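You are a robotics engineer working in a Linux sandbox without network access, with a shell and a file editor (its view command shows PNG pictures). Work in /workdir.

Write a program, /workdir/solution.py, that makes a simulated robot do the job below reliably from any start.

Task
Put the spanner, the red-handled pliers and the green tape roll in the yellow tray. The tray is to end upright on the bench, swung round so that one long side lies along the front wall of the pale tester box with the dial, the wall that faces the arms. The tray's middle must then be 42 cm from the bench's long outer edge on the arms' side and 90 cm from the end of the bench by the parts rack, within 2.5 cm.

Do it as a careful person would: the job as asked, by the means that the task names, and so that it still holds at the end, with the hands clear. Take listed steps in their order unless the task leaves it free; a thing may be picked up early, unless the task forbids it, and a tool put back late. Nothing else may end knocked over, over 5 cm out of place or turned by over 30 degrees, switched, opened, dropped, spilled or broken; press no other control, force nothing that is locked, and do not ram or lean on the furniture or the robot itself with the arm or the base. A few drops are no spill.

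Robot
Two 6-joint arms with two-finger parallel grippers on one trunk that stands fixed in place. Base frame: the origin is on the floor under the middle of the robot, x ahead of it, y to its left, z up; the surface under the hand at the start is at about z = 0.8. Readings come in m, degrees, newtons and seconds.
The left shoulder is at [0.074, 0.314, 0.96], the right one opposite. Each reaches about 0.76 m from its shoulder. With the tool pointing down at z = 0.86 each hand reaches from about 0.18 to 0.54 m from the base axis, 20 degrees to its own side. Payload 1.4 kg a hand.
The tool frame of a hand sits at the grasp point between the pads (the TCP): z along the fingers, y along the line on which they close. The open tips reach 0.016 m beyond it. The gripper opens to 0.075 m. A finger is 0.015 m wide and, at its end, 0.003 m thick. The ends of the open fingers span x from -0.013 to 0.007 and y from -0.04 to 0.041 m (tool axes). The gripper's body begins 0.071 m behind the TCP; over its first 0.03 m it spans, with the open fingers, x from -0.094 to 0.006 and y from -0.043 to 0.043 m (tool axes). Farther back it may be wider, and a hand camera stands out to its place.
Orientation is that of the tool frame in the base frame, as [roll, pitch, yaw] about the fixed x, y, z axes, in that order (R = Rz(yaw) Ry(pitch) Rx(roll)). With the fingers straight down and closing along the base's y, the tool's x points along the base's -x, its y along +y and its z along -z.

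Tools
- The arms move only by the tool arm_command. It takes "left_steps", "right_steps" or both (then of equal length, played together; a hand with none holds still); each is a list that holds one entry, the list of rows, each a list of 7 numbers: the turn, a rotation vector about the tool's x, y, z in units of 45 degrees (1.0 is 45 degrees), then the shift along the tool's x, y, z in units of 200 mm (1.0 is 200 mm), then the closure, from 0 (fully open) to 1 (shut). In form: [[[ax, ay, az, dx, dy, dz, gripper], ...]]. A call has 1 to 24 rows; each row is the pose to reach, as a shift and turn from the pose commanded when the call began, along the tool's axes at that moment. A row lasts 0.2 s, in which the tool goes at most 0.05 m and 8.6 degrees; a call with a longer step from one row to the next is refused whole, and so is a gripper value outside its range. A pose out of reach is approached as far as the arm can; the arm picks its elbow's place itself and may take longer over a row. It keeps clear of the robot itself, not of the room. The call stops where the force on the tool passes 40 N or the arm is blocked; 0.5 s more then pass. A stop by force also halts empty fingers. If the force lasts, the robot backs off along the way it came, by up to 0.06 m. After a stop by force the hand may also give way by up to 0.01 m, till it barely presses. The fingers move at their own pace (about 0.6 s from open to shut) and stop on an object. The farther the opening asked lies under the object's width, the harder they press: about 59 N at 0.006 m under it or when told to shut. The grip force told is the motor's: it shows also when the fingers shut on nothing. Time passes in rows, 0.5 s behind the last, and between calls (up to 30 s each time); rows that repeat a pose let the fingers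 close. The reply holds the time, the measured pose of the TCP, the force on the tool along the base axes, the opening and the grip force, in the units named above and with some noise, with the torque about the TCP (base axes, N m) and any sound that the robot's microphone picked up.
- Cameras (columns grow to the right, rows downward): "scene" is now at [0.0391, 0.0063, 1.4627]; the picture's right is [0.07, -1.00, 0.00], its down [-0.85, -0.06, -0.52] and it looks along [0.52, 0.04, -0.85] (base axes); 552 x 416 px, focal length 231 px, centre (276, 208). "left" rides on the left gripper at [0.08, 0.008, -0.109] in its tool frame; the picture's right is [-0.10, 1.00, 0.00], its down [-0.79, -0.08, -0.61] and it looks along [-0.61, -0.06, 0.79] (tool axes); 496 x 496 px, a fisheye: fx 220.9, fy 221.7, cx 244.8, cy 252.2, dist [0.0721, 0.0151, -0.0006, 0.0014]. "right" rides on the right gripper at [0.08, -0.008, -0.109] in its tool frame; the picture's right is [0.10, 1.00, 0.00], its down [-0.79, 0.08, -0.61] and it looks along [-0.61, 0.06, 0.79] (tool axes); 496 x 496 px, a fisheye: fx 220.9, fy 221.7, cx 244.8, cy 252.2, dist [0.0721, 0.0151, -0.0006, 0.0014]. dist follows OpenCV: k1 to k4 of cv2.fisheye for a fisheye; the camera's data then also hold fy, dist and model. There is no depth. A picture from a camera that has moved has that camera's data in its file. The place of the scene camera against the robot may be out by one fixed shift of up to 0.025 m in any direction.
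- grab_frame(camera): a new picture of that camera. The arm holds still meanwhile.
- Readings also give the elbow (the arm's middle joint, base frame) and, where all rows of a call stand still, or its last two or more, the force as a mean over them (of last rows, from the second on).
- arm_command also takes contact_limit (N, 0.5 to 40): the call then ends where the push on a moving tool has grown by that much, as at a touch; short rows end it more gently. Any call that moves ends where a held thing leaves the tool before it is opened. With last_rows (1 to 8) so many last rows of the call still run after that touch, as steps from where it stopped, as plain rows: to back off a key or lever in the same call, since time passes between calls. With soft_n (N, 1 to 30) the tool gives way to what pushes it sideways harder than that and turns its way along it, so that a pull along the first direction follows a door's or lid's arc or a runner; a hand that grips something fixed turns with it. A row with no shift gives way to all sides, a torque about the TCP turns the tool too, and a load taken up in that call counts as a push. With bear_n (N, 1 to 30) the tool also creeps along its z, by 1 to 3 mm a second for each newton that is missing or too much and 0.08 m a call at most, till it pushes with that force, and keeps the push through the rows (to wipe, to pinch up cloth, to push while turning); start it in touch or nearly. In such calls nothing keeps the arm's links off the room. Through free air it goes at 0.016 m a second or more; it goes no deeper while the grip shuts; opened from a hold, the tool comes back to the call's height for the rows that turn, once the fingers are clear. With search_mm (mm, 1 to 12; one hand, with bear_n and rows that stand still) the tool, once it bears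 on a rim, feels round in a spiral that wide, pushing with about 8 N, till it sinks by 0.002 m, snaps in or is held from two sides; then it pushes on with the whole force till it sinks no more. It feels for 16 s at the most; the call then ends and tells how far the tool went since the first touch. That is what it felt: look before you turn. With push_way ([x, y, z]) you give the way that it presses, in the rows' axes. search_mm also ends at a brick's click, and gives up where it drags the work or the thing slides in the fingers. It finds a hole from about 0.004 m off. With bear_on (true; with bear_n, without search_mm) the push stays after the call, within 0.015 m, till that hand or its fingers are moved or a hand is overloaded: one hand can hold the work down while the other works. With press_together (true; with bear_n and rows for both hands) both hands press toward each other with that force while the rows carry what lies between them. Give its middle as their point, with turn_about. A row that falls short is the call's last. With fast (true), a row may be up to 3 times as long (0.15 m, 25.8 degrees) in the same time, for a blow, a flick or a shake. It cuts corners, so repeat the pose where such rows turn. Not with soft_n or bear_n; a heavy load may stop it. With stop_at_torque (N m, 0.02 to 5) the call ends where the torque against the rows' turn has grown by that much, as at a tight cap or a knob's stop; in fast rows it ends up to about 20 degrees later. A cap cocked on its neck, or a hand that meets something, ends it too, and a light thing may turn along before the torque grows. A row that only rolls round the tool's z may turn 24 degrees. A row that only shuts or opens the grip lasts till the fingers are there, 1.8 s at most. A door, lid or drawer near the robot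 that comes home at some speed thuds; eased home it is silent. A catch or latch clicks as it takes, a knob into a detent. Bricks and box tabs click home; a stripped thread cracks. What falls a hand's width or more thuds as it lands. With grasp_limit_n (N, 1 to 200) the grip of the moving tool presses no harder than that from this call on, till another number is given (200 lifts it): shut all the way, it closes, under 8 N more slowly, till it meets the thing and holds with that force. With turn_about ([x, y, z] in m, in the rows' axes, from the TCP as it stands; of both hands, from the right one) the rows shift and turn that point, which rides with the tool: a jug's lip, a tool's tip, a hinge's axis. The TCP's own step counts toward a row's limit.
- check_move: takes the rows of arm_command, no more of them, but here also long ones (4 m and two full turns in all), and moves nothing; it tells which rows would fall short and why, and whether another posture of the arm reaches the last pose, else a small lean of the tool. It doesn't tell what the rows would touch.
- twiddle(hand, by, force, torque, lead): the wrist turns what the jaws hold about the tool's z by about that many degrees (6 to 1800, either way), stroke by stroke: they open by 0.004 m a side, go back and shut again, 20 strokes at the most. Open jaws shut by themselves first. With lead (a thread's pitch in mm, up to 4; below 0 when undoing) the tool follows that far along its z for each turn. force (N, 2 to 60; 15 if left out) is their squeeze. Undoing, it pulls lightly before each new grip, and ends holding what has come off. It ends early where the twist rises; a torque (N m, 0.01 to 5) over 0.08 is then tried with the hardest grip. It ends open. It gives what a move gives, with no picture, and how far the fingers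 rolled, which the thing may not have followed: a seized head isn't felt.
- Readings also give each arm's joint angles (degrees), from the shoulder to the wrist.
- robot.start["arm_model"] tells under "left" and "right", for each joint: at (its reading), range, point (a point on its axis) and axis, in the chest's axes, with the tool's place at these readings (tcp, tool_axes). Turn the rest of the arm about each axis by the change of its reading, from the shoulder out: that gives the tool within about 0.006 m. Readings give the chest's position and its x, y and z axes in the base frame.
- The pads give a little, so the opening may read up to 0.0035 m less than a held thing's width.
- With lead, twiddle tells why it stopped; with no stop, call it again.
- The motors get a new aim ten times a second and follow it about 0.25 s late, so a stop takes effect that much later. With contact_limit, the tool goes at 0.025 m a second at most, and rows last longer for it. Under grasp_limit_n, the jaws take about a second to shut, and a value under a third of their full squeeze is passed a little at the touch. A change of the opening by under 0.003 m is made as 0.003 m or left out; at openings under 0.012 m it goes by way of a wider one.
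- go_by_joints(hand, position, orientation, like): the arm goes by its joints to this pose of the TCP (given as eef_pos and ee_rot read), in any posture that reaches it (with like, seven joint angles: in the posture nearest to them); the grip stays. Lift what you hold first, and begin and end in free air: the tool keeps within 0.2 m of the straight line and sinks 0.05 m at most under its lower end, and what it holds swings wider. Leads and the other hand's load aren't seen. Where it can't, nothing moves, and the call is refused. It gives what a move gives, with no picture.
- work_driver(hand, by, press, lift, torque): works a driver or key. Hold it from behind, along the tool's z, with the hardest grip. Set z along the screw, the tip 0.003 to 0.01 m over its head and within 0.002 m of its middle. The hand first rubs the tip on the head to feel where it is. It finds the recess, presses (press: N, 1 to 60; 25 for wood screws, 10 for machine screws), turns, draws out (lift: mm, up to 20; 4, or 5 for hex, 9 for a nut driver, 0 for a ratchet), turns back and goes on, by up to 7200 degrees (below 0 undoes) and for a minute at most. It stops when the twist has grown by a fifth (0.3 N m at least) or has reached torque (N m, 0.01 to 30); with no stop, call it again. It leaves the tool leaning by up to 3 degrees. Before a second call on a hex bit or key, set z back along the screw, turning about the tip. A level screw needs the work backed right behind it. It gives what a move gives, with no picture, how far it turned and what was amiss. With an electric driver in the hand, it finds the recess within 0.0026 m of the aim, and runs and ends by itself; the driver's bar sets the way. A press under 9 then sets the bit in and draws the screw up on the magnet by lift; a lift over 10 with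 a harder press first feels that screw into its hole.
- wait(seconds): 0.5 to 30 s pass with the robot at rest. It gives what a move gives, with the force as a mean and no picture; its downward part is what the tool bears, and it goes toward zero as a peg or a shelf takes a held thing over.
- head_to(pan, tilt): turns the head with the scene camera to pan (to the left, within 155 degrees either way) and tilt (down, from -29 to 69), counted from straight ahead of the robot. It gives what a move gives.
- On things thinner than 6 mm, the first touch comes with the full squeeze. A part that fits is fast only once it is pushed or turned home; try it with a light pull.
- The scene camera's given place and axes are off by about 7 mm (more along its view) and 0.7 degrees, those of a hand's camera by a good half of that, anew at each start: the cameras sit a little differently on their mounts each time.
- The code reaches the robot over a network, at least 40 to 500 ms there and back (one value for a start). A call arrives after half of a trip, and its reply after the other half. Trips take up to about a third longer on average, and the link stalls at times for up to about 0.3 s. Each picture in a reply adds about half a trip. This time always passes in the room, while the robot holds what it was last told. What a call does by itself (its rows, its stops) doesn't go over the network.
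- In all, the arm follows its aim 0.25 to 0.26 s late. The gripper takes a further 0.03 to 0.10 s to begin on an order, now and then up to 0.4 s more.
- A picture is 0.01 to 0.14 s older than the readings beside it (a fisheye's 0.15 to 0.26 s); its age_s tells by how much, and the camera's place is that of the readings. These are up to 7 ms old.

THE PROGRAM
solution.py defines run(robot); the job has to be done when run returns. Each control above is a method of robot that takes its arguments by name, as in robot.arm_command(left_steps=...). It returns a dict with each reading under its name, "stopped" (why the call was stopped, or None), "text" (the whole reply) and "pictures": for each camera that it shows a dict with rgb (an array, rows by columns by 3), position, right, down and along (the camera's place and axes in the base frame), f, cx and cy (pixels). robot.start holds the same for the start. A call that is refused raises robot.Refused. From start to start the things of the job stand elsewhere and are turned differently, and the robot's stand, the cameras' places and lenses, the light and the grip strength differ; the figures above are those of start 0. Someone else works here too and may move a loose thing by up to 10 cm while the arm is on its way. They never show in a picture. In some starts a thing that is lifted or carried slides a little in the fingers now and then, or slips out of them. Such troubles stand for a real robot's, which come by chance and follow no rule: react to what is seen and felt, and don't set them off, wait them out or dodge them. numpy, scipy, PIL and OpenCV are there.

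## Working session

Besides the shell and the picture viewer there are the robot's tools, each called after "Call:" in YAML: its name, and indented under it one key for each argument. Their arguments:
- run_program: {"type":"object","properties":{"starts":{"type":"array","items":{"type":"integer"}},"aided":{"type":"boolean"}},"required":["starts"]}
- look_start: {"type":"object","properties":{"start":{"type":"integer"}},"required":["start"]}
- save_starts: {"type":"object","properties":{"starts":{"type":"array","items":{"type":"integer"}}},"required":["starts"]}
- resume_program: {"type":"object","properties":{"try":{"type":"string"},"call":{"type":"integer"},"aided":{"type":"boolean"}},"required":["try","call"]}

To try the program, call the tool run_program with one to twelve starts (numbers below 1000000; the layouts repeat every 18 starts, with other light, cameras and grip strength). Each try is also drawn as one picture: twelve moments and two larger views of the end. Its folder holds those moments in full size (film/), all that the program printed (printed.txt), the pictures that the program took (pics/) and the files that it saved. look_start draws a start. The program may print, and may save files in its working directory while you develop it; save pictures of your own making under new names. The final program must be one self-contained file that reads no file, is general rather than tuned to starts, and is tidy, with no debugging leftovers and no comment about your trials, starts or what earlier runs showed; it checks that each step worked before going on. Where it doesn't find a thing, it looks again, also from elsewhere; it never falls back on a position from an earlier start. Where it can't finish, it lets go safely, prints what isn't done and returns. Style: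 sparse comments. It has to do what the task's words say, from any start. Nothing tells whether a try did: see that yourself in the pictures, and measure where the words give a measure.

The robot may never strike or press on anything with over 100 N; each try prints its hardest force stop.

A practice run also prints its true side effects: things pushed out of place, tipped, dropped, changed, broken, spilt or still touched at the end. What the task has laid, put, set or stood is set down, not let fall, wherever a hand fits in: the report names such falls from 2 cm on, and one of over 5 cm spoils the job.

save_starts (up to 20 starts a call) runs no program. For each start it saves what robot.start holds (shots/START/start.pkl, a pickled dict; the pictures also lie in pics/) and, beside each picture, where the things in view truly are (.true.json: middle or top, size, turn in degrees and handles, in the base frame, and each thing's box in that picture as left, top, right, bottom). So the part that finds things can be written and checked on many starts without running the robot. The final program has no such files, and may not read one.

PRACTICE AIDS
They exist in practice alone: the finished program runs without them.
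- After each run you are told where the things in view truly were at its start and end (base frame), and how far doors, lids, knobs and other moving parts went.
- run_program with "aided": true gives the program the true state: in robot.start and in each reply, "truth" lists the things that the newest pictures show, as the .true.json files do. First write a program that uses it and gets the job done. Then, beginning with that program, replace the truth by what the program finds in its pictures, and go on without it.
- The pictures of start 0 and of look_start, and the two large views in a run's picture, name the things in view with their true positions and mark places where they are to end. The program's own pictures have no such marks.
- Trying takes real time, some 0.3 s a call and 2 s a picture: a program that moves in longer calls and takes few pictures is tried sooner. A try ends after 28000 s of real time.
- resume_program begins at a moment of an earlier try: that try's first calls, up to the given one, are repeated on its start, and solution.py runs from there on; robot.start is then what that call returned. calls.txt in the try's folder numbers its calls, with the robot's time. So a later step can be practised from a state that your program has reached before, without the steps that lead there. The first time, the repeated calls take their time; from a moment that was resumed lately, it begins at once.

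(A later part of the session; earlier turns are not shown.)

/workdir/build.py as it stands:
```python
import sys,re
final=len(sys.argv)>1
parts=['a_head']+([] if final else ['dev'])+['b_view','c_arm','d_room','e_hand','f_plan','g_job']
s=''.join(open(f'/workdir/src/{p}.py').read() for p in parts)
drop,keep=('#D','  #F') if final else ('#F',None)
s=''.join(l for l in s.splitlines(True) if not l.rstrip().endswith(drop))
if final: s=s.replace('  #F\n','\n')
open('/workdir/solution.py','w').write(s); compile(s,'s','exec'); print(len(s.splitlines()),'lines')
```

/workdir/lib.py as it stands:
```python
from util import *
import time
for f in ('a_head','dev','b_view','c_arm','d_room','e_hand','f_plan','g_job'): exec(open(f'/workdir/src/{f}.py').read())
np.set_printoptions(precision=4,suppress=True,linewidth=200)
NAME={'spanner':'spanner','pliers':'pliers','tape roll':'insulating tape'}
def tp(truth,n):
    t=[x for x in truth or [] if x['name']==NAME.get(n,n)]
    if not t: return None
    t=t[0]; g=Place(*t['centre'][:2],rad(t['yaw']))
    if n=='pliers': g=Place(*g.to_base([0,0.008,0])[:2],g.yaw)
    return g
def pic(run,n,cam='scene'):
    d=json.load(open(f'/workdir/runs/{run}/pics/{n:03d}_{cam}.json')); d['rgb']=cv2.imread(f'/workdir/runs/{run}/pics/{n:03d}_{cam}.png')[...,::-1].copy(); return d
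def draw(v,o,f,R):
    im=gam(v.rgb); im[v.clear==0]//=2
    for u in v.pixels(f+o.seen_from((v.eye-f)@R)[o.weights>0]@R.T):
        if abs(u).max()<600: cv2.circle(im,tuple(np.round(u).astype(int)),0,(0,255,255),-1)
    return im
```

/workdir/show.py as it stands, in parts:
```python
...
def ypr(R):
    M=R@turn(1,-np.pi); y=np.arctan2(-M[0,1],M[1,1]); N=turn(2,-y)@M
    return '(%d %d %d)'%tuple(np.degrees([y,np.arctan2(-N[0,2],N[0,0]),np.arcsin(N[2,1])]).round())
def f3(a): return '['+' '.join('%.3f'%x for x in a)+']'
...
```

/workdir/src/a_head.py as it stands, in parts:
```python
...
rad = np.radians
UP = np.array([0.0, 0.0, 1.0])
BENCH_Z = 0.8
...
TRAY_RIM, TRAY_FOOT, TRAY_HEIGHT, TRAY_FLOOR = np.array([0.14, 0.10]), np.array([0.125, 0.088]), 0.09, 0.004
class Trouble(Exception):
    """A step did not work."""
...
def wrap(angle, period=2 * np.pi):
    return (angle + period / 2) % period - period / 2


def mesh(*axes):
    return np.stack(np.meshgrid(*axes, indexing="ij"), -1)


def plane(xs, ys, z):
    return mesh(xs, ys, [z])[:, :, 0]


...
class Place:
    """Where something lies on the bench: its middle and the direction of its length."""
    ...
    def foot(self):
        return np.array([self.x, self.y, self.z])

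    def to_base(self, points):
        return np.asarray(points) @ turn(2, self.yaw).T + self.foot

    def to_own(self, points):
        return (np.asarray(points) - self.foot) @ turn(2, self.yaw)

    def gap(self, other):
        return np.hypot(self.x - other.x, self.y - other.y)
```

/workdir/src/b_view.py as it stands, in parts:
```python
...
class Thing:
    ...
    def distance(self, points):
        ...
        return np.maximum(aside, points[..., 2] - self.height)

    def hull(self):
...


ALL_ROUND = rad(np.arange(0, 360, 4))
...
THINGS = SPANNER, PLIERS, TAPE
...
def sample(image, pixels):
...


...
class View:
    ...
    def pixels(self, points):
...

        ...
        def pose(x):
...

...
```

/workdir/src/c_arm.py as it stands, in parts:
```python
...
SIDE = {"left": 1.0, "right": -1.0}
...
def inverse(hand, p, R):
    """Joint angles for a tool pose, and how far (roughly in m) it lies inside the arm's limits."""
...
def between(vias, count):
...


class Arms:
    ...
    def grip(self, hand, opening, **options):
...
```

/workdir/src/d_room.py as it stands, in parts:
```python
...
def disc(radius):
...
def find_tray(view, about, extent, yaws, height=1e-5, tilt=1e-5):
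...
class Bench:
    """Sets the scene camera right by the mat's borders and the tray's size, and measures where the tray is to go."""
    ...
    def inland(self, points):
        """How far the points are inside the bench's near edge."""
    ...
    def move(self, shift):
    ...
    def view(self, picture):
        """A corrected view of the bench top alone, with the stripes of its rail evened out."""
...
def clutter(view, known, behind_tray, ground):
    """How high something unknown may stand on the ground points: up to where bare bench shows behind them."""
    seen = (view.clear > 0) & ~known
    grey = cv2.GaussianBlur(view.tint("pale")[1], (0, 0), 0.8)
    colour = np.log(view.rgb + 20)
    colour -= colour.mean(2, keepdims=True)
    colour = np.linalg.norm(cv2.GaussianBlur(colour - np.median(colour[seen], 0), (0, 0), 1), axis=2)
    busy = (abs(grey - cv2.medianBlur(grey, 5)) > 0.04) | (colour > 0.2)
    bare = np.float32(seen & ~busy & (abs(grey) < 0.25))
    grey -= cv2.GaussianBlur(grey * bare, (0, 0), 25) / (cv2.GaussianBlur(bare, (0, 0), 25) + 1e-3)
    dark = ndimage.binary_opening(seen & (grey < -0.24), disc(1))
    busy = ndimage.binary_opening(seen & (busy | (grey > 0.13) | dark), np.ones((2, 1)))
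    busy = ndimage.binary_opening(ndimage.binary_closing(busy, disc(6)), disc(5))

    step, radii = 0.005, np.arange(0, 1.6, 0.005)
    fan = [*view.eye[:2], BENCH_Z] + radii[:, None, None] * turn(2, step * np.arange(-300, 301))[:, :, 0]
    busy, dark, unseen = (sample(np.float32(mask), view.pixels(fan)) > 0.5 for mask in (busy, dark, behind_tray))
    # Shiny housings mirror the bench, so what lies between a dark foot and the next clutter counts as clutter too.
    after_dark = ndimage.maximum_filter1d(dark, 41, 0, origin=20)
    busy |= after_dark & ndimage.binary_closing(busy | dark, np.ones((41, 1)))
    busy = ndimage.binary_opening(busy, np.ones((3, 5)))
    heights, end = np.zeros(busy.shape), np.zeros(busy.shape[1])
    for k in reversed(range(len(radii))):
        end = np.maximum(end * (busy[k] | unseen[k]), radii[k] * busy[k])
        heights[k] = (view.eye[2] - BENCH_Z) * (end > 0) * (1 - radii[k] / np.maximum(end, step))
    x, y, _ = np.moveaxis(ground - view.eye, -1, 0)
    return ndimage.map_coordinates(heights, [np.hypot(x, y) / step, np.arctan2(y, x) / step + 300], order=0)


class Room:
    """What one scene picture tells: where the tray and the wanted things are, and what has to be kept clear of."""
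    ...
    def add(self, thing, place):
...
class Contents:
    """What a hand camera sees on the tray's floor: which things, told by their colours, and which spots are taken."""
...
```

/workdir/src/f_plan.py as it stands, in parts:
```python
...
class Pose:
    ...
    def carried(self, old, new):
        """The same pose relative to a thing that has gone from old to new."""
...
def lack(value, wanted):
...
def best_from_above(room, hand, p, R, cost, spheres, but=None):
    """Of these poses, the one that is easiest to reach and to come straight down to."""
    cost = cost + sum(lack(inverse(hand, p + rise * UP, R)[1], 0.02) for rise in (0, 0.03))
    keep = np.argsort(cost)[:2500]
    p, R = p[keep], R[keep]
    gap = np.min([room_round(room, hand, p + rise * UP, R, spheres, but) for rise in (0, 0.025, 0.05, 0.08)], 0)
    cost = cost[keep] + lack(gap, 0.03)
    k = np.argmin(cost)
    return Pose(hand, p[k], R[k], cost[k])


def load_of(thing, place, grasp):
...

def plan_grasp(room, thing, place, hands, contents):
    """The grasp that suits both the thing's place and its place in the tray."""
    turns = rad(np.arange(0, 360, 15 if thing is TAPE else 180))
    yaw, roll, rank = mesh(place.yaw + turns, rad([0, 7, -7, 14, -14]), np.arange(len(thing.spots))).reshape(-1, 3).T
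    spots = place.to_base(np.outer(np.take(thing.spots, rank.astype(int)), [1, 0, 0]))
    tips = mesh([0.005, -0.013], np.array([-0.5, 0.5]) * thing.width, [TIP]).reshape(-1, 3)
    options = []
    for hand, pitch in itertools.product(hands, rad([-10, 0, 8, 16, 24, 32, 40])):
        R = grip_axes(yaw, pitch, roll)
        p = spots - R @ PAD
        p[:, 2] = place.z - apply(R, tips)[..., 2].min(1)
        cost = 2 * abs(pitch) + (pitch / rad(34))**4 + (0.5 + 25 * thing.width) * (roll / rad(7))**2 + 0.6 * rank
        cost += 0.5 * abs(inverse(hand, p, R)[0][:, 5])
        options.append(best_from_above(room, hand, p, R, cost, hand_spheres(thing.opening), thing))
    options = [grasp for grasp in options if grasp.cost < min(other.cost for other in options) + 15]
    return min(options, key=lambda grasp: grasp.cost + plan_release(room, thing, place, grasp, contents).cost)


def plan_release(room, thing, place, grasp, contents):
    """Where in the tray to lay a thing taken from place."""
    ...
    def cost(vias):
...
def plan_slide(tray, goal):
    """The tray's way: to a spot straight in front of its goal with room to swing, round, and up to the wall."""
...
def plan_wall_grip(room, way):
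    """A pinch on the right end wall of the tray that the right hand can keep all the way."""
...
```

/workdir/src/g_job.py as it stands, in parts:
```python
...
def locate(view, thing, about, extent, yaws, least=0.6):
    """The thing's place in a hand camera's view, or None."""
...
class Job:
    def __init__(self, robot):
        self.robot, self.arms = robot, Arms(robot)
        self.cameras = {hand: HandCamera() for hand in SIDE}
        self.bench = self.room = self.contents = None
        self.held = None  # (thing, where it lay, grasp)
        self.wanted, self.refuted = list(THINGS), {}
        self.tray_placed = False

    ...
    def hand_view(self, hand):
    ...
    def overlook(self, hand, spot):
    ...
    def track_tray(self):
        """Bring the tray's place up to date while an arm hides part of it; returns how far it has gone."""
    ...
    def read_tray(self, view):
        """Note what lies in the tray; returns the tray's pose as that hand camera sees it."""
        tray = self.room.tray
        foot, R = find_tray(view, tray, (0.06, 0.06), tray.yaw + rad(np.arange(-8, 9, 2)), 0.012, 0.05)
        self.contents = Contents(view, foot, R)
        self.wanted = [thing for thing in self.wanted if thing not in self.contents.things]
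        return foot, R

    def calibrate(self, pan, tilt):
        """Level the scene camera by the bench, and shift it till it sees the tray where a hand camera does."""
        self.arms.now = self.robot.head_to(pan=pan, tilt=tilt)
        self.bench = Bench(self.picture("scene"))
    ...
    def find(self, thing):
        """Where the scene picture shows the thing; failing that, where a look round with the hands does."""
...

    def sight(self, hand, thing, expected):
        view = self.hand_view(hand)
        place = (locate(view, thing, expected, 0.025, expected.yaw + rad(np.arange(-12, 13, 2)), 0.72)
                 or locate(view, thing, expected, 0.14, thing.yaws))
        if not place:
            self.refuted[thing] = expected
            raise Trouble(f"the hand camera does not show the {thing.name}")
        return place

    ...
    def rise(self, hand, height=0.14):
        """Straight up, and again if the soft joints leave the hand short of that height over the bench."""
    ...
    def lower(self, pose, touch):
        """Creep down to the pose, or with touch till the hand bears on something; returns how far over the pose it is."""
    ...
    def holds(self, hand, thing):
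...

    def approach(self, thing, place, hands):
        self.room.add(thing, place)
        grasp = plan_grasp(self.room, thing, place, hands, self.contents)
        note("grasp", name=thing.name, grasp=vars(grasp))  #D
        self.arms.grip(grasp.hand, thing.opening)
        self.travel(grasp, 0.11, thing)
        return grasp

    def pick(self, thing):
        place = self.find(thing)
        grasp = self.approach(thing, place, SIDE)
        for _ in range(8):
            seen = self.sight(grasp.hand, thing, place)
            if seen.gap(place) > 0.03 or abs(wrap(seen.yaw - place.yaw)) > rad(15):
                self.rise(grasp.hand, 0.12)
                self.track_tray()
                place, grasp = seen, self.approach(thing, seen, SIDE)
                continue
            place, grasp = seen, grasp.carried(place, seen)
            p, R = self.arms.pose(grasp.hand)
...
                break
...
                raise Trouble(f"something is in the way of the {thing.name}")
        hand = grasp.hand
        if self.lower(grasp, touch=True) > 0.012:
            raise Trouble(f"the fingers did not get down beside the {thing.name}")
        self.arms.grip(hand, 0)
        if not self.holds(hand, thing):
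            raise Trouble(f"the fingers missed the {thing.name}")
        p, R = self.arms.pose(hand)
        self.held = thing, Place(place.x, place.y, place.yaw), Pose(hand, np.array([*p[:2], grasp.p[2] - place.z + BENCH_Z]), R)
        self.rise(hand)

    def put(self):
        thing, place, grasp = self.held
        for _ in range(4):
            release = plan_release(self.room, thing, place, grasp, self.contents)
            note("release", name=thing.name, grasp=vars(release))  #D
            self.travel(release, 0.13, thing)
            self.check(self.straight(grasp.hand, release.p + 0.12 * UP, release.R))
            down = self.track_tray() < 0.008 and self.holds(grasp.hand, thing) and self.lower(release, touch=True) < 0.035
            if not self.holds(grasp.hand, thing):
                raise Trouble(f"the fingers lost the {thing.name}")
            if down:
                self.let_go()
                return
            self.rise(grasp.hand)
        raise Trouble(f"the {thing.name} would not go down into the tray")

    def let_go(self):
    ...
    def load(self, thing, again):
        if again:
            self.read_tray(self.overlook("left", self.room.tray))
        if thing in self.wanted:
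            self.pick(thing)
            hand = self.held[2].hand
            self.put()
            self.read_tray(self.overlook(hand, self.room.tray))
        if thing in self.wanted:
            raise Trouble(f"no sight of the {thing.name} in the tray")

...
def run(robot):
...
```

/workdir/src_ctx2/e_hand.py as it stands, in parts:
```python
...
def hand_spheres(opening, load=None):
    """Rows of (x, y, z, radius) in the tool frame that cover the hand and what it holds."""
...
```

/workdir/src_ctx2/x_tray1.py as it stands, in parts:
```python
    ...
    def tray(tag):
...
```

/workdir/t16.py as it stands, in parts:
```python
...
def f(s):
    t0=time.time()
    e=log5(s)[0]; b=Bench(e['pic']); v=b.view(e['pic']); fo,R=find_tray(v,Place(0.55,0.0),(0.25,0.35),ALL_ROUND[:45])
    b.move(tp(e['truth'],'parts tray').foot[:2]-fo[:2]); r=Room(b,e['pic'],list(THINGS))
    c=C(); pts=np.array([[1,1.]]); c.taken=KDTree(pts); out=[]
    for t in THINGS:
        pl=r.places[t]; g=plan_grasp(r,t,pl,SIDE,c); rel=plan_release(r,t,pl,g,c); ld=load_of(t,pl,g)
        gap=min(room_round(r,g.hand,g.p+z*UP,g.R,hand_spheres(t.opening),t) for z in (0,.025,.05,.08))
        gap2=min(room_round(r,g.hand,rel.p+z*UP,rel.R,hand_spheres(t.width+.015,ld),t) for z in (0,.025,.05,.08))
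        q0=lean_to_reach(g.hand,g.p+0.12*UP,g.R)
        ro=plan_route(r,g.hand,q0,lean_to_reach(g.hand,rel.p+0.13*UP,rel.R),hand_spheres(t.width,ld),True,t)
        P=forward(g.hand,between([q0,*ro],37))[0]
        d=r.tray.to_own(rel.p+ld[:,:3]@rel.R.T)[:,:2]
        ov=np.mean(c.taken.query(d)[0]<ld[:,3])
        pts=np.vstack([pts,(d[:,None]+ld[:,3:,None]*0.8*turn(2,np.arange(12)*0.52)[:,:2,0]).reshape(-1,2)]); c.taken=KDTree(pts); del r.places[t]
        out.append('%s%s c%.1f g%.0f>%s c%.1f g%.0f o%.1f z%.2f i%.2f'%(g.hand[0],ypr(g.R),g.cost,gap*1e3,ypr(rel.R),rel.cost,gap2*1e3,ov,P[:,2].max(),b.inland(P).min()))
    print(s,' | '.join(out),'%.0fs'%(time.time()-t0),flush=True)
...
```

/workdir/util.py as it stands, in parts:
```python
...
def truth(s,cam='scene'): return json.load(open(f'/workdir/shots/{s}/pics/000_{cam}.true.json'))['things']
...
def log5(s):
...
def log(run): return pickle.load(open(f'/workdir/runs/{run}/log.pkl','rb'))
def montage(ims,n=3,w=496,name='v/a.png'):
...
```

```bash
cd /workdir && python3 - <<'E'
def sub(path,a,b,cnt=1):
    s=open(path).read(); assert s.count(a)>=1,(path,a); open(path,'w').write(s.replace(a,b,cnt))
p='src/g_job.py'
sub(p,'''        self.contents = Contents(view, foot, R)
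        self.wanted = [thing for thing in self.wanted if thing not in self.contents.things]
        return foot, R
''','''        self.contents = Contents(view, foot, R)
        return foot, R

    def tick_off(self, hand):
        self.read_tray(self.overlook(hand, self.room.tray))
        self.wanted = [thing for thing in self.wanted if thing not in self.contents.things]
''')
sub(p,'self.read_tray(self.overlook("left", self.room.tray))','self.tick_off("left")')
sub(p,'''            self.put()
            self.read_tray(self.overlook(hand, self.room.tray))
''','''            self.put()
            self.tick_off(hand)
''')
sub(p,'''        self.arms.grip(hand, 0)
        if not self.holds(hand, thing):
            raise Trouble(f"the fingers missed''','''        seen = locate(self.hand_view(hand), thing, place, 0.12, thing.yaws)
        if seen and seen.gap(place) > 0.03:
            raise Trouble(f"somebody has moved the {thing.name}")
        self.arms.grip(hand, 0)
        if not self.holds(hand, thing):
            raise Trouble(f"the fingers missed''')
sub(p,'''            if down:
                self.let_go()''','''            if down and self.track_tray() < 0.02:
                self.let_go()''')
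E
python3 build.py; python3 - <<'E'
from show import *
import glob,os
for d in sorted(glob.glob('runs/01[34]*')):
    L=log(os.path.basename(d))
    print(d[5:],' '.join('%d/%d/%d'%tuple(e['area']) for e in L if e['tag']=='contents'),'| span scene',[round(e['score'],2) for e in L if e['tag']=='scene' and e['name']=='spanner'],'| minq tray %.2f'%min(e['support'] for e in L if e['tag']=='tray'))
E
python3 -c "
from util import *
for t in truth(1):
    if t['name'] not in ('long bolt',): print(t['name'],t.get('centre') or t.get('top'),t.get('size'))"
```

```text
1165 lines
013_start1 0/0/0 27/0/0 33/25/0 14/13/23 | span scene [0.66, 0.54] | minq tray 0.50
013_start13 0/0/0 26/0/0 39/22/0 17/22/20 | span scene [0.76, 0.75] | minq tray 0.78
013_start14 0/0/0 29/0/0 42/23/0 23/16/22 | span scene [0.72, 0.78] | minq tray 0.76
013_start16 0/0/0 28/0/0 36/23/0 35/23/14 | span scene [0.6, 0.6] | minq tray 0.82
013_start17 0/0/0 27/0/0 41/21/0 19/25/23 | span scene [0.71, 0.69] | minq tray 0.78
013_start8 0/0/0 31/0/0 43/23/0 32/18/25 | span scene [0.5, 0.53] | minq tray 0.77
014_start10 0/0/0 28/0/0 36/27/0 23/33/11 | span scene [0.59, 0.59] | minq tray 0.74
014_start12 0/0/0 26/0/0 32/30/0 32/28/17 | span scene [0.55, 0.55] | minq tray 0.75
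014_start20 0/0/0 27/0/0 28/0/0 42/27/0 29/19/23 | span scene [0.79, 0.81] | minq tray 0.76
014_start33 0/0/0 27/0/0 34/26/0 23/30/16 | span scene [0.62, 0.61] | minq tray 0.78
014_start35 0/0/0 28/0/0 41/21/0 20/23/24 | span scene [0.79, 0.73] | minq tray 0.79
014_start6 0/0/0 28/0/0 40/22/0 15/21/21 | span scene [0.77, 0.78] | minq tray 0.78
014_start9 0/0/0 27/0/0 39/23/0 18/24/22 | span scene [0.68, 0.69] | minq tray 0.78
spanner [0.401, 0.405, 0.804] [0.174, 0.03, 0.009]
parts tray [0.52, 0.02, 0.845] [0.28, 0.2, 0.09]
pliers [0.373, 0.254, 0.808] [0.173, 0.04, 0.016]
insulating tape [0.476, -0.227, 0.809] [0.062, 0.062, 0.019]
bench end [0.87, 0.27, 0.8] [1.1, 0.6]
tub at the bench end [0.59, -0.22, 0.821] [0.104, 0.101, 0.043]
finished motor [0.375, -0.397, 0.875] [0.113, 0.113, 0.15]
pump cord [0.525, -0.402, 1.021] None
motor cover [0.375, -0.397, 0.996] [0.113, 0.113, 0.108]
finished motor [0.373, -0.528, 0.875] [0.113, 0.113, 0.15]
motor cover [0.373, -0.528, 0.996] [0.113, 0.113, 0.108]
pump cord [0.554, -0.567, 0.987] None
```

```bash
cd /workdir && cat > t23.py <<'E'
from show import *
from multiprocessing import Pool
class C: taken=KDTree([[1,1.]])
def obstacles(s):
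    o=off(s); cyl=[(0.67,0.25,0.062,0.25),(0.67,0.43,0.062,0.16),(0.67,0.57,0.06,0.1),(0.59,-0.22,0.052,0.043)]
    cyl=[(x+o[0],y+o[1],r,h) for x,y,r,h in cyl]
    cyl+=[(*t['centre'][:2],0.065,0.25) for t in truth(s) if t['name']=='finished motor']
    return np.array(cyl)
def dist(cyl,P):
    return np.min([np.hypot(np.maximum(np.hypot(P[...,0]-x,P[...,1]-y)-r,0),np.maximum(P[...,2]-0.8-h,0)) for x,y,r,h in cyl],0)
def traydist(t,P):
    own=t.to_own(P); wall=np.max(abs(own[...,:2])-TRAY_FOOT-(TRAY_RIM-TRAY_FOOT)*np.clip(own[...,2:]/TRAY_HEIGHT,0,1),-1)
    return np.hypot(wall,np.maximum(own[...,2]-TRAY_HEIGHT,0)),wall
def room(s):
    e=log5(s)[0]; b=Bench(e['pic']); v=b.view(e['pic']); fo,R=find_tray(v,Place(0.55,0.0),(0.25,0.35),ALL_ROUND[:45])
    b.move(tp(e['truth'],'parts tray').foot[:2]-fo[:2]); return b,Room(b,e['pic'],list(THINGS))
def hand_gap(g,sp,f):
    return min((f(g.p+z*UP+sp[:,:3]@g.R.T)-sp[:,3]).min() for z in (0,.025,.05,.08))
def A(s):
    b,r0=room(s); cyl=obstacles(s); rng=np.random.default_rng(s); out=[]
    for k,t in enumerate(THINGS):
        n=0
        while n<4:
            r=copy.copy(r0); r.places={u:p for u,p in r0.places.items() if u in THINGS[k:]}
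            p=r.places[t]; a=rng.uniform(0,6.28); d=rng.uniform(0.05,0.1)
            q=Place(p.x+d*np.cos(a),p.y+d*np.sin(a),p.yaw+rng.uniform(-.15,.15)); H=q.to_base(t.hull())
            if dist(cyl,H).min()<0.01 or traydist(r.tray,H)[1].min()<0.01 or b.inland(H).min()<0.0 or any(u.distance(pl.to_own(H)).min()<0.01 for u,pl in r.places.items() if u is not t): continue
            n+=1; r.add(t,q); g=plan_grasp(r,t,q,SIDE,C); sp=hand_spheres(t.opening)
            g1=hand_gap(g,sp,lambda P:dist(cyl,P)); g2=hand_gap(g,sp,lambda P:traydist(r.tray,P)[0]); sl=inverse(g.hand,g.p,g.R)[1]
            if g1<0.012 or g2<0.008 or sl<0.005: out.append('%d %s %s %s%s c%.0f clutter %.0f tray %.0f slack %.0f (own gaps %.0f %.0f)'%(s,t.name[:4],f3(q.foot[:2]),g.hand[0],ypr(g.R),g.cost,g1*1e3,g2*1e3,sl*1e3,dist(cyl,H).min()*1e3,traydist(r.tray,H)[1].min()*1e3))
    print('\n'.join(out) or '%d ok'%s,flush=True)
def B(s):
    b,r0=room(s); cyl=obstacles(s); rng=np.random.default_rng(s); out=[]; n=0
    while n<6:
        r=copy.copy(r0); r.places=dict(r0.places); p=r.tray; a=rng.uniform(0,6.28); d=rng.uniform(0.05,0.1)
        q=Place(p.x+d*np.cos(a),p.y+d*np.sin(a),p.yaw+rng.uniform(-.2,.2))
        H=np.array([[*(h*c),z] for h,z in ((TRAY_RIM,0.09),((TRAY_RIM+TRAY_FOOT)/2,0.043)) for c in mesh(np.linspace(-1,1,21),np.linspace(-1,1,21)).reshape(-1,2)])
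        if dist(cyl,q.to_base(H)).min()<0.003: continue
        n+=1; r.tray=q; o=''
        for t in THINGS:
            pl=r.places[t]; g=plan_grasp(r,t,pl,SIDE,C); rel=plan_release(r,t,pl,g,C); del r.places[t]
            sp=hand_spheres(t.width+.015,load_of(t,pl,g)); sl=inverse(g.hand,rel.p,rel.R)[1]
            g1=hand_gap(rel,sp,lambda P:dist(cyl,P)); g2=hand_gap(rel,sp,lambda P:traydist(q,P)[0])
            if g1<0.012 or g2<0.012 or sl<0.005: o+=' %s %s>%s clutter %.0f tray %.0f slack %.0f;'%(t.name[:4],ypr(g.R),ypr(rel.R),g1*1e3,g2*1e3,sl*1e3)
        way=plan_slide(q,b.goal); w=plan_wall_grip(r,way); V=between([[u.x,u.y,u.yaw] for u in [q]+way],40)
        gt=min(dist(cyl,Place(*v).to_base(H)).min() for v in V); sp=hand_spheres(0.06)
        gh=min((dist(cyl,(lambda c:c.p+sp[:,:3]@c.R.T)(w.carried(q,Place(*v))))-sp[:,3]).min() for v in V)
        sl=min(inverse('right',*(lambda c:(c.p,c.R))(w.carried(q,Place(*v))))[1] for v in V)
        if gt<0.003 or gh<0.01 or sl<0.005: o+=' slide tray %.0f hand %.0f slack %.0f %s'%(gt*1e3,gh*1e3,sl*1e3,ypr(w.R))
        if o: out.append('%d d%s %.0f'%(s,f3((q.foot-p.foot)[:2]),np.degrees(q.yaw))+o)
    print('\n'.join(out) or '%d ok'%s,flush=True)
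if __name__=='__main__':
    cv2.setNumThreads(1)
    Pool(2).map(globals()[sys.argv[1]],LAY)
E
time python3 t23.py A
```

```text
2 plie [0.412 0.142] l(3 32 -7) c14 clutter 122 tray -1 slack 119 (own gaps 71 15)
2 tape [0.450 -0.237] r(-102 0 0) c1 clutter -5 tray 23 slack 46 (own gaps 13 21)
0 ok
1 tape [0.532 -0.298] r(-90 24 7) c6 clutter 9 tray 21 slack 78 (own gaps 14 136)
6 tape [0.322 -0.334] r(14 -10 -7) c4 clutter 3 tray 49 slack 138 (own gaps 17 141)
8 ok
10 ok
9 tape [0.287 -0.340] r(13 -10 -7) c6 clutter -5 tray 85 slack 144 (own gaps 18 178)
12 tape [0.397 -0.345] r(4 -10 0) c1 clutter 9 tray 63 slack 96 (own gaps 29 98)
12 tape [0.404 -0.363] r(8 -10 -7) c3 clutter 8 tray 73 slack 100 (own gaps 19 115)
15 tape [0.452 -0.313] r(19 -10 -7) c5 clutter -2 tray 68 slack 63 (own gaps 19 116)
15 tape [0.470 -0.241] r(-8 -10 0) c0 clutter 4 tray 32 slack 32 (own gaps 40 62)
13 ok
16 ok
14 plie [0.396 0.150] l(2 32 -7) c10 clutter 124 tray 6 slack 112 (own gaps 81 14)
17 tape [0.373 -0.338] r(19 -10 0) c3 clutter 7 tray 44 slack 114 (own gaps 23 104)
real	4m10.996s
user	7m48.496s
sys	0m3.198s
```

```bash
cd /workdir && time timeout 570 python3 t23.py B
```

```text
0 d[-0.041 -0.048] -76 slide tray 29 hand 10 slack 55 (14 50 9)
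0 d[0.090 0.009] -56 span (100 32 0)>(-26 39 0) clutter 108 tray 3 slack 31; plie (4 32 0)>(-26 39 0) clutter 104 tray 5 slack 29; slide tray 13 hand 10 slack 33 (34 50 9)
0 d[-0.068 -0.054] -64 slide tray 41 hand 10 slack 55 (26 50 9)
0 d[0.083 -0.036] -76 slide tray 11 hand 7 slack 55 (14 50 9)
0 d[0.032 -0.040] -60 slide tray 7 hand 8 slack 55 (30 50 9)
0 d[-0.022 0.068] -76 slide tray 41 hand 10 slack 55 (14 50 9)
2 d[-0.066 -0.073] -61 slide tray 28 hand 8 slack 54 (29 35 9)
1 ok
6 d[-0.031 -0.059] -61 slide tray 23 hand 5 slack 56 (29 35 9)
6 d[0.011 -0.051] -72 slide tray 13 hand 5 slack 56 (18 35 9)
8 ok
10 ok
9 d[-0.069 0.029] -74 slide tray 41 hand 9 slack 54 (16 35 9)
9 d[0.091 0.003] -53 slide tray 21 hand 8 slack 18 (37 30 9)
9 d[-0.026 0.083] -70 slide tray 41 hand 9 slack 54 (20 35 9)
9 d[-0.091 -0.032] -74 slide tray 41 hand 9 slack 54 (16 35 9)
9 d[-0.055 0.059] -65 slide tray 41 hand 9 slack 54 (25 35 9)
9 d[0.016 -0.058] -74 slide tray 6 hand 5 slack 54 (16 35 9)
12 d[-0.027 -0.049] -56 slide tray 28 hand 5 slack 54 (34 35 9)
12 d[0.031 -0.039] -64 slide tray 13 hand 5 slack 54 (26 35 9)
13 d[-0.004 0.054] -55 slide tray 40 hand 8 slack 54 (35 35 9)
13 d[-0.038 -0.033] -55 slide tray 40 hand 8 slack 54 (35 35 9)
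13 d[0.064 -0.006] -58 slide tray 21 hand 8 slack 54 (32 35 9)
13 d[0.062 0.036] -58 slide tray 16 hand 8 slack 54 (32 35 9)
13 d[-0.064 0.041] -74 slide tray 40 hand 8 slack 54 (16 35 9)
13 d[-0.080 -0.057] -74 slide tray 33 hand 8 slack 54 (16 35 9)
15 d[-0.013 -0.066] -66 slide tray 8 hand 7 slack 56 (24 50 9)
15 d[0.088 -0.014] -58 span (-8 32 0)>(-38 39 1) clutter 110 tray 7 slack 21;
15 d[0.053 -0.045] -72 slide tray 6 hand 7 slack 56 (18 50 9)
14 d[0.040 -0.042] -77 slide tray 15 hand 5 slack 56 (13 35 9)
16 d[-0.065 -0.029] -75 slide tray 40 hand 8 slack 48 (15 40 9)
16 d[-0.047 0.066] -76 slide tray 40 hand 8 slack 48 (14 40 9)
16 d[0.048 0.070] -55 slide tray 14 hand 8 slack 41 (35 40 9)
16 d[0.083 -0.008] -73 slide tray 14 hand 8 slack 48 (17 40 9)
16 d[-0.050 0.039] -55 slide tray 40 hand 8 slack 48 (35 40 9)
16 d[-0.024 0.074] -67 slide tray 40 hand 8 slack 48 (23 40 9)
17 d[0.033 -0.048] -64 slide tray 4 hand 5 slack 56 (26 35 9)
17 d[-0.041 0.045] -68 slide tray 41 hand 9 slack 56 (22 35 9)
17 d[-0.072 0.035] -60 slide tray 41 hand 9 slack 56 (30 35 9)
17 d[0.062 0.006] -63 slide tray 21 hand 9 slack 56 (27 35 9)
17 d[0.059 0.003] -73 slide tray 12 hand 9 slack 56 (17 35 9)
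17 d[-0.076 0.019] -66 slide tray 41 hand 9 slack 56 (24 35 9)
real	4m17.073s
user	8m19.789s
sys	0m1.244s
```

```bash
cd /workdir && python3 - <<'E'
def sub(path,a,b,cnt=1):
    s=open(path).read(); assert s.count(a)>=1,(path,a); open(path,'w').write(s.replace(a,b,cnt))
p='src/f_plan.py'
sub(p,'cost = cost[keep] + lack(gap, 0.03)\n','cost = cost[keep] + lack(gap, 0.03) + 4 * lack(gap, 0.02)\n')
sub(p,'''def plan_grasp(room, thing, place, hands, contents):
    """The grasp that suits both the thing's place and its place in the tray."""''','''def plan_grasp(room, thing, place, contents, failed):
    """The grasp that suits both the thing's place and its place in the tray, unlike those that have failed there."""''')
sub(p,'itertools.product(hands, rad(','itertools.product(SIDE, rad(')
sub(p,'''        cost += 0.5 * abs(inverse(hand, p, R)[0][:, 5])
''','''        cost += 0.5 * abs(inverse(hand, p, R)[0][:, 5])
        for old in failed:
            if np.linalg.norm(old.p - place.foot) < 0.06:
                cost += 12 * np.exp(-(Rotation.from_matrix(old.R.T @ R).magnitude() / rad(20))**2)
''')
p='src/g_job.py'
sub(p,'self.wanted, self.refuted = list(THINGS), {}','self.wanted, self.refuted, self.failed = list(THINGS), {}, []')
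sub(p,'def approach(self, thing, place, hands):','def approach(self, thing, place):')
sub(p,'plan_grasp(self.room, thing, place, hands, self.contents)','plan_grasp(self.room, thing, place, self.contents, self.failed)')
s=open(p).read()
i=s.index('    def pick(self, thing):'); j=s.index('    def put(self):')
s=s[:i]+'''    def aim(self, thing):
        """Bring the open fingers close over the thing, looking on the way; returns its place and the grasp."""
        place = self.find(thing)
        grasp = self.approach(thing, place)
        for _ in range(8):
            seen = self.sight(grasp, thing, place)
            if seen.gap(place) > 0.03 or abs(wrap(seen.yaw - place.yaw)) > rad(15):
                self.rise(grasp.hand, 0.12)
                self.track_tray()
                place, grasp = seen, self.approach(thing, seen)
                continue
            place, grasp = seen, grasp.carried(place, seen)
            p = self.arms.pose(grasp.hand)[0]
            if p[2] - grasp.p[2] < thing.hover + 0.02 and np.hypot(*(grasp.p - p)[:2]) < 0.005:
                break
            if self.lower(Pose(grasp.hand, grasp.p + thing.hover * UP, grasp.R), touch=False) > 0.02:
                self.drop_grasp(grasp, f"something is in the way of the {thing.name}")
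        return place, grasp

    def drop_grasp(self, grasp, reason):
        self.failed.append(grasp)
        raise Trouble(reason)

    def pick(self, thing):
        place, grasp = self.aim(thing)
        hand = grasp.hand
        if self.lower(grasp, touch=True) > 0.012:
            self.drop_grasp(grasp, f"the fingers did not get down beside the {thing.name}")
        seen = locate(self.hand_view(hand), thing, place, 0.12, thing.yaws)
        if seen and seen.gap(place) > 0.03:
            self.drop_grasp(grasp, f"the {thing.name} did not stay between the fingers")
        self.arms.grip(hand, 0)
        if not self.holds(hand, thing):
            self.drop_grasp(grasp, f"the fingers missed the {thing.name}")
        p, R = self.arms.pose(hand)
        self.held = thing, Place(place.x, place.y, place.yaw), Pose(hand, np.array([*p[:2], grasp.p[2] - place.z + BENCH_Z]), R)
        self.rise(hand)

'''+s[j:]
s=s.replace('drop_grasp','give_up')
s=s.replace('''    def sight(self, hand, thing, expected):
        view = self.hand_view(hand)''','''    def sight(self, grasp, thing, expected):
        view = self.hand_view(grasp.hand)''')
s=s.replace('''            raise Trouble(f"the hand camera does not show the {thing.name}")''','''            self.give_up(grasp, f"the hand camera does not show the {thing.name}")''')
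open(p,'w').write(s)
E
sed -i 's/plan_grasp(r,t,q,SIDE,C)/plan_grasp(r,t,q,C,[])/; s/plan_grasp(r,t,pl,SIDE,C)/plan_grasp(r,t,pl,C,[])/' t23.py; sed -i 's/plan_grasp(r,t,pl,SIDE,c)/plan_grasp(r,t,pl,c,[])/' t16.py
python3 build.py && grep -n "give_up\|def aim\|tick_off" src/g_job.py && timeout 500 python3 t23.py A
```

```text
1177 lines
72:    def tick_off(self, hand):
112:            self.give_up(grasp, f"the hand camera does not show the {thing.name}")
198:    def aim(self, thing):
214:                self.give_up(grasp, f"something is in the way of the {thing.name}")
217:    def give_up(self, grasp, reason):
225:            self.give_up(grasp, f"the fingers did not get down beside the {thing.name}")
228:            self.give_up(grasp, f"the {thing.name} did not stay between the fingers")
231:            self.give_up(grasp, f"the fingers missed the {thing.name}")
259:            self.tick_off("left")
264:            self.tick_off(hand)
2 plie [0.412 0.142] l(3 32 -14) c25 clutter 123 tray 5 slack 107 (own gaps 71 15)
2 tape [0.450 -0.237] r(-102 0 0) c1 clutter -5 tray 23 slack 46 (own gaps 13 21)
0 ok
6 tape [0.322 -0.334] r(14 -10 -7) c4 clutter 3 tray 49 slack 138 (own gaps 17 141)
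1 tape [0.532 -0.298] r(-90 24 7) c7 clutter 9 tray 21 slack 78 (own gaps 14 136)
8 ok
10 ok
9 tape [0.287 -0.340] r(13 -10 -7) c9 clutter -5 tray 85 slack 144 (own gaps 18 178)
12 tape [0.397 -0.345] r(4 -10 0) c1 clutter 9 tray 63 slack 96 (own gaps 29 98)
12 tape [0.404 -0.363] r(8 -10 -7) c3 clutter 8 tray 73 slack 100 (own gaps 19 115)
13 ok
15 tape [0.452 -0.313] r(19 -10 -7) c6 clutter -2 tray 68 slack 63 (own gaps 19 116)
15 tape [0.470 -0.241] r(-8 -10 0) c0 clutter 4 tray 32 slack 32 (own gaps 40 62)
14 ok
16 ok
17 ok
```

```bash
cd /workdir && cat > t24.py <<'E'
from t23 import *
ims=[];ims2=[]
for s in (9,15,2):
    b,r=room(s); cyl=obstacles(s)
    H=(r.distance<0).sum(2)*0.01   # x,y
    res=0.001; xs=np.arange(0.75,0.2,-res); ys=np.arange(-0.05,-0.6,-res); G=plane(xs,ys,0.8)
    h=ndimage.map_coordinates(H,np.moveaxis((G-r.LOW)[...,:2],-1,0)/0.01,order=0)
    im=gam(sample(r.view.rgb,r.view.pixels(G)).clip(0,255))
    m=cv2.applyColorMap((h/0.3*255).astype('uint8'),cv2.COLORMAP_JET)[...,::-1].copy(); m[h==0]=0
    for x,y,rr,hh in cyl:
        for a in (im,m): cv2.circle(a,(int((-0.05-y)/res),int((0.75-x)/res)),int(rr/res),(255,255,255),1)
    ims.append(im); ims2.append(m)
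montage(ims+ims2,3,420)
E
python3 t24.py
```

```text
(no output)
```

View /workdir/v/a.png

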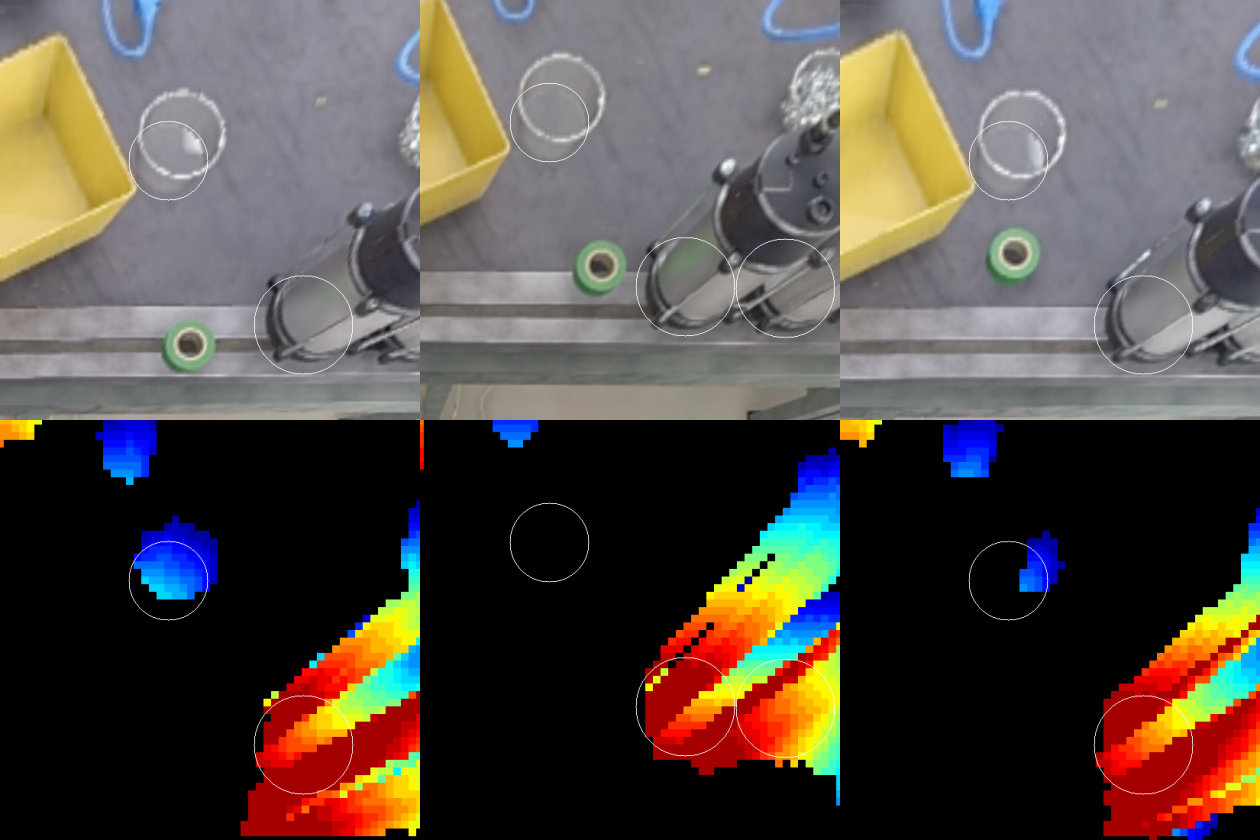

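```bash
cd /workdir && python3 - <<'E'
def sub(path,a,b,cnt=1):
    s=open(path).read(); assert s.count(a)>=1,(path,a); open(path,'w').write(s.replace(a,b,cnt))
p='src/d_room.py'
sub(p,'''    busy = ndimage.binary_opening(seen & (busy | (grey > 0.13) | dark), np.ones((2, 1)))
''','''    lines = ndimage.binary_dilation(seen & (grey - cv2.medianBlur(grey, 5) > 0.025), disc(2))
    patches = ndimage.label(~lines)[0]
    size = np.bincount(patches.ravel())[patches]
    ringed = ndimage.binary_dilation((size > 120) & (size < 900) & ~known, disc(3))
    busy = ndimage.binary_opening(seen & (busy | (grey > 0.13) | dark), np.ones((2, 1)))
''')
sub(p,'''    busy, dark, unseen = (sample(np.float32(mask), view.pixels(fan)) > 0.5 for mask in (busy, dark, behind_tray))
''','''    busy, dark, ringed, unseen = (sample(np.float32(mask), view.pixels(fan)) > 0.5 for mask in (busy, dark, ringed, behind_tray))
''')
sub(p,'''    x, y, _ = np.moveaxis(ground - view.eye, -1, 0)
''','''    # Of a clear tub only the rim shows, and it stands nearer than it seems.
    heights = np.maximum(heights, 0.06 * ndimage.maximum_filter1d(ringed, 9, 0, origin=-4))
    x, y, _ = np.moveaxis(ground - view.eye, -1, 0)
''')
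E
cat > t24.py <<'E'
from t23 import *
import glob,os
def one(run):
    L=log(run); sh=[e for e in L if e['tag']=='shot']; e=sh[1]; s=int(run.split('start')[1])%18
    b=Bench(sh[0]['pic']); fo,R=find_tray(b.view(e['pic']),Place(0.55,0.0),(0.25,0.35),ALL_ROUND[:45])
    b.move(tp(e['truth'],'parts tray').foot[:2]-fo[:2]); r=Room(b,e['pic'],list(THINGS)); cyl=obstacles(s); o=off(s)
    H=(r.distance<0).sum(2)*0.01
    res=0.003; xs=np.arange(0.8,0.2,-res)+o[0]; ys=np.arange(0.65,-0.5,-res)+o[1]; G=plane(xs,ys,0.8)
    h=ndimage.map_coordinates(H,np.moveaxis((G-r.LOW)[...,:2],-1,0)/0.01,order=0)
    im=gam(sample(r.view.rgb,r.view.pixels(G)).clip(0,255))
    m=cv2.applyColorMap((h/0.3*255).astype('uint8'),cv2.COLORMAP_JET)[...,::-1].copy(); m[h==0]=im[h==0]//2
    for x,y,rr,hh in cyl: cv2.circle(m,(int((ys[0]-y)/res),int((xs[0]-x)/res)),int(rr/res),(255,255,255),1)
    return m
if __name__=='__main__':
    cv2.setNumThreads(1)
    montage(Pool(2).map(one,[os.path.basename(d) for d in sorted(glob.glob('runs/01[234]*')) if os.path.exists(d+'/log.pkl')]),4,384)
E
python3 t24.py
```

```text
(no output)
```

View /workdir/v/a.png

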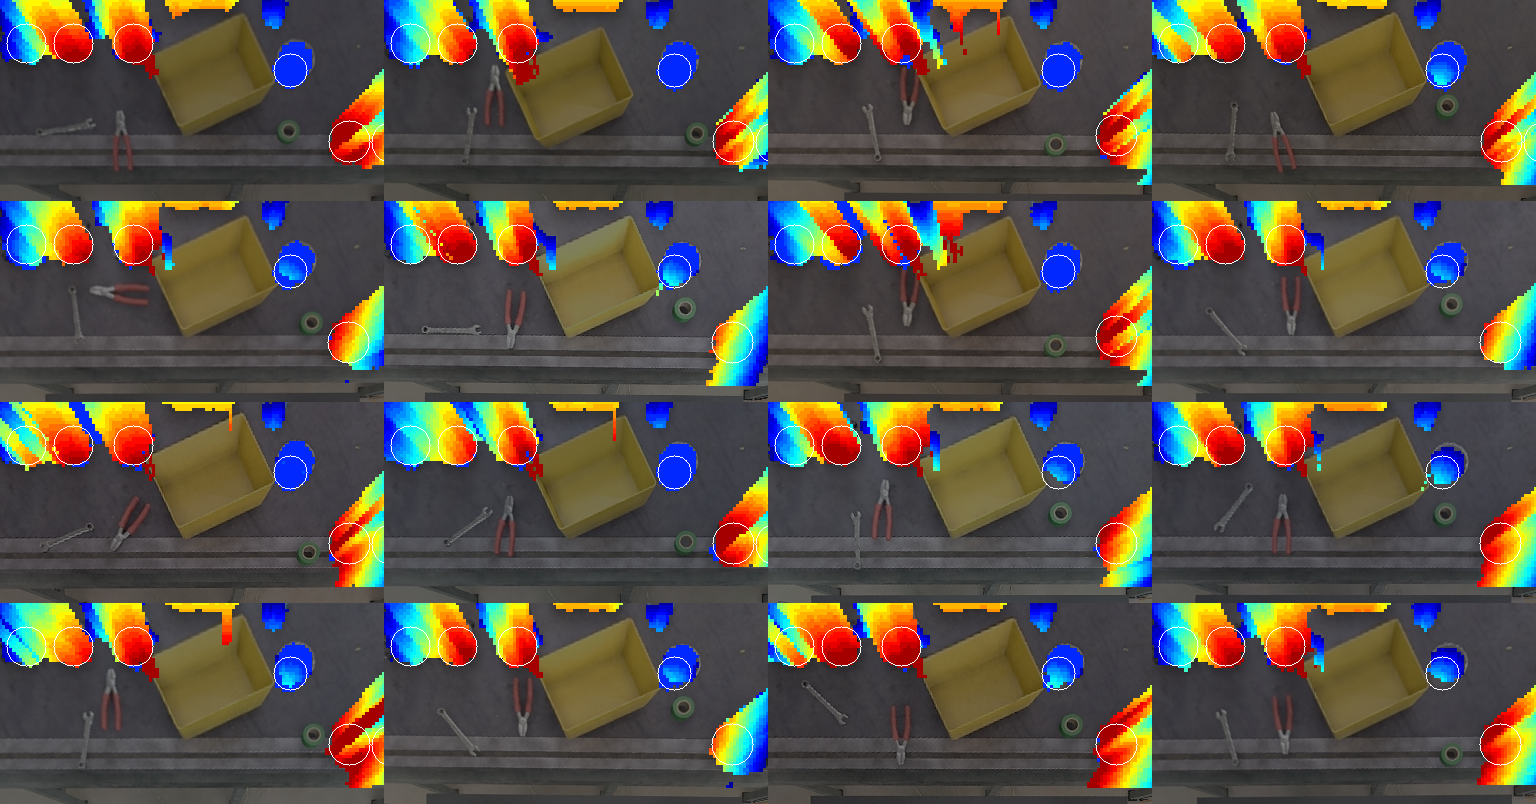

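```bash
cd /workdir && python3 build.py
```

```text
1183 lines
```

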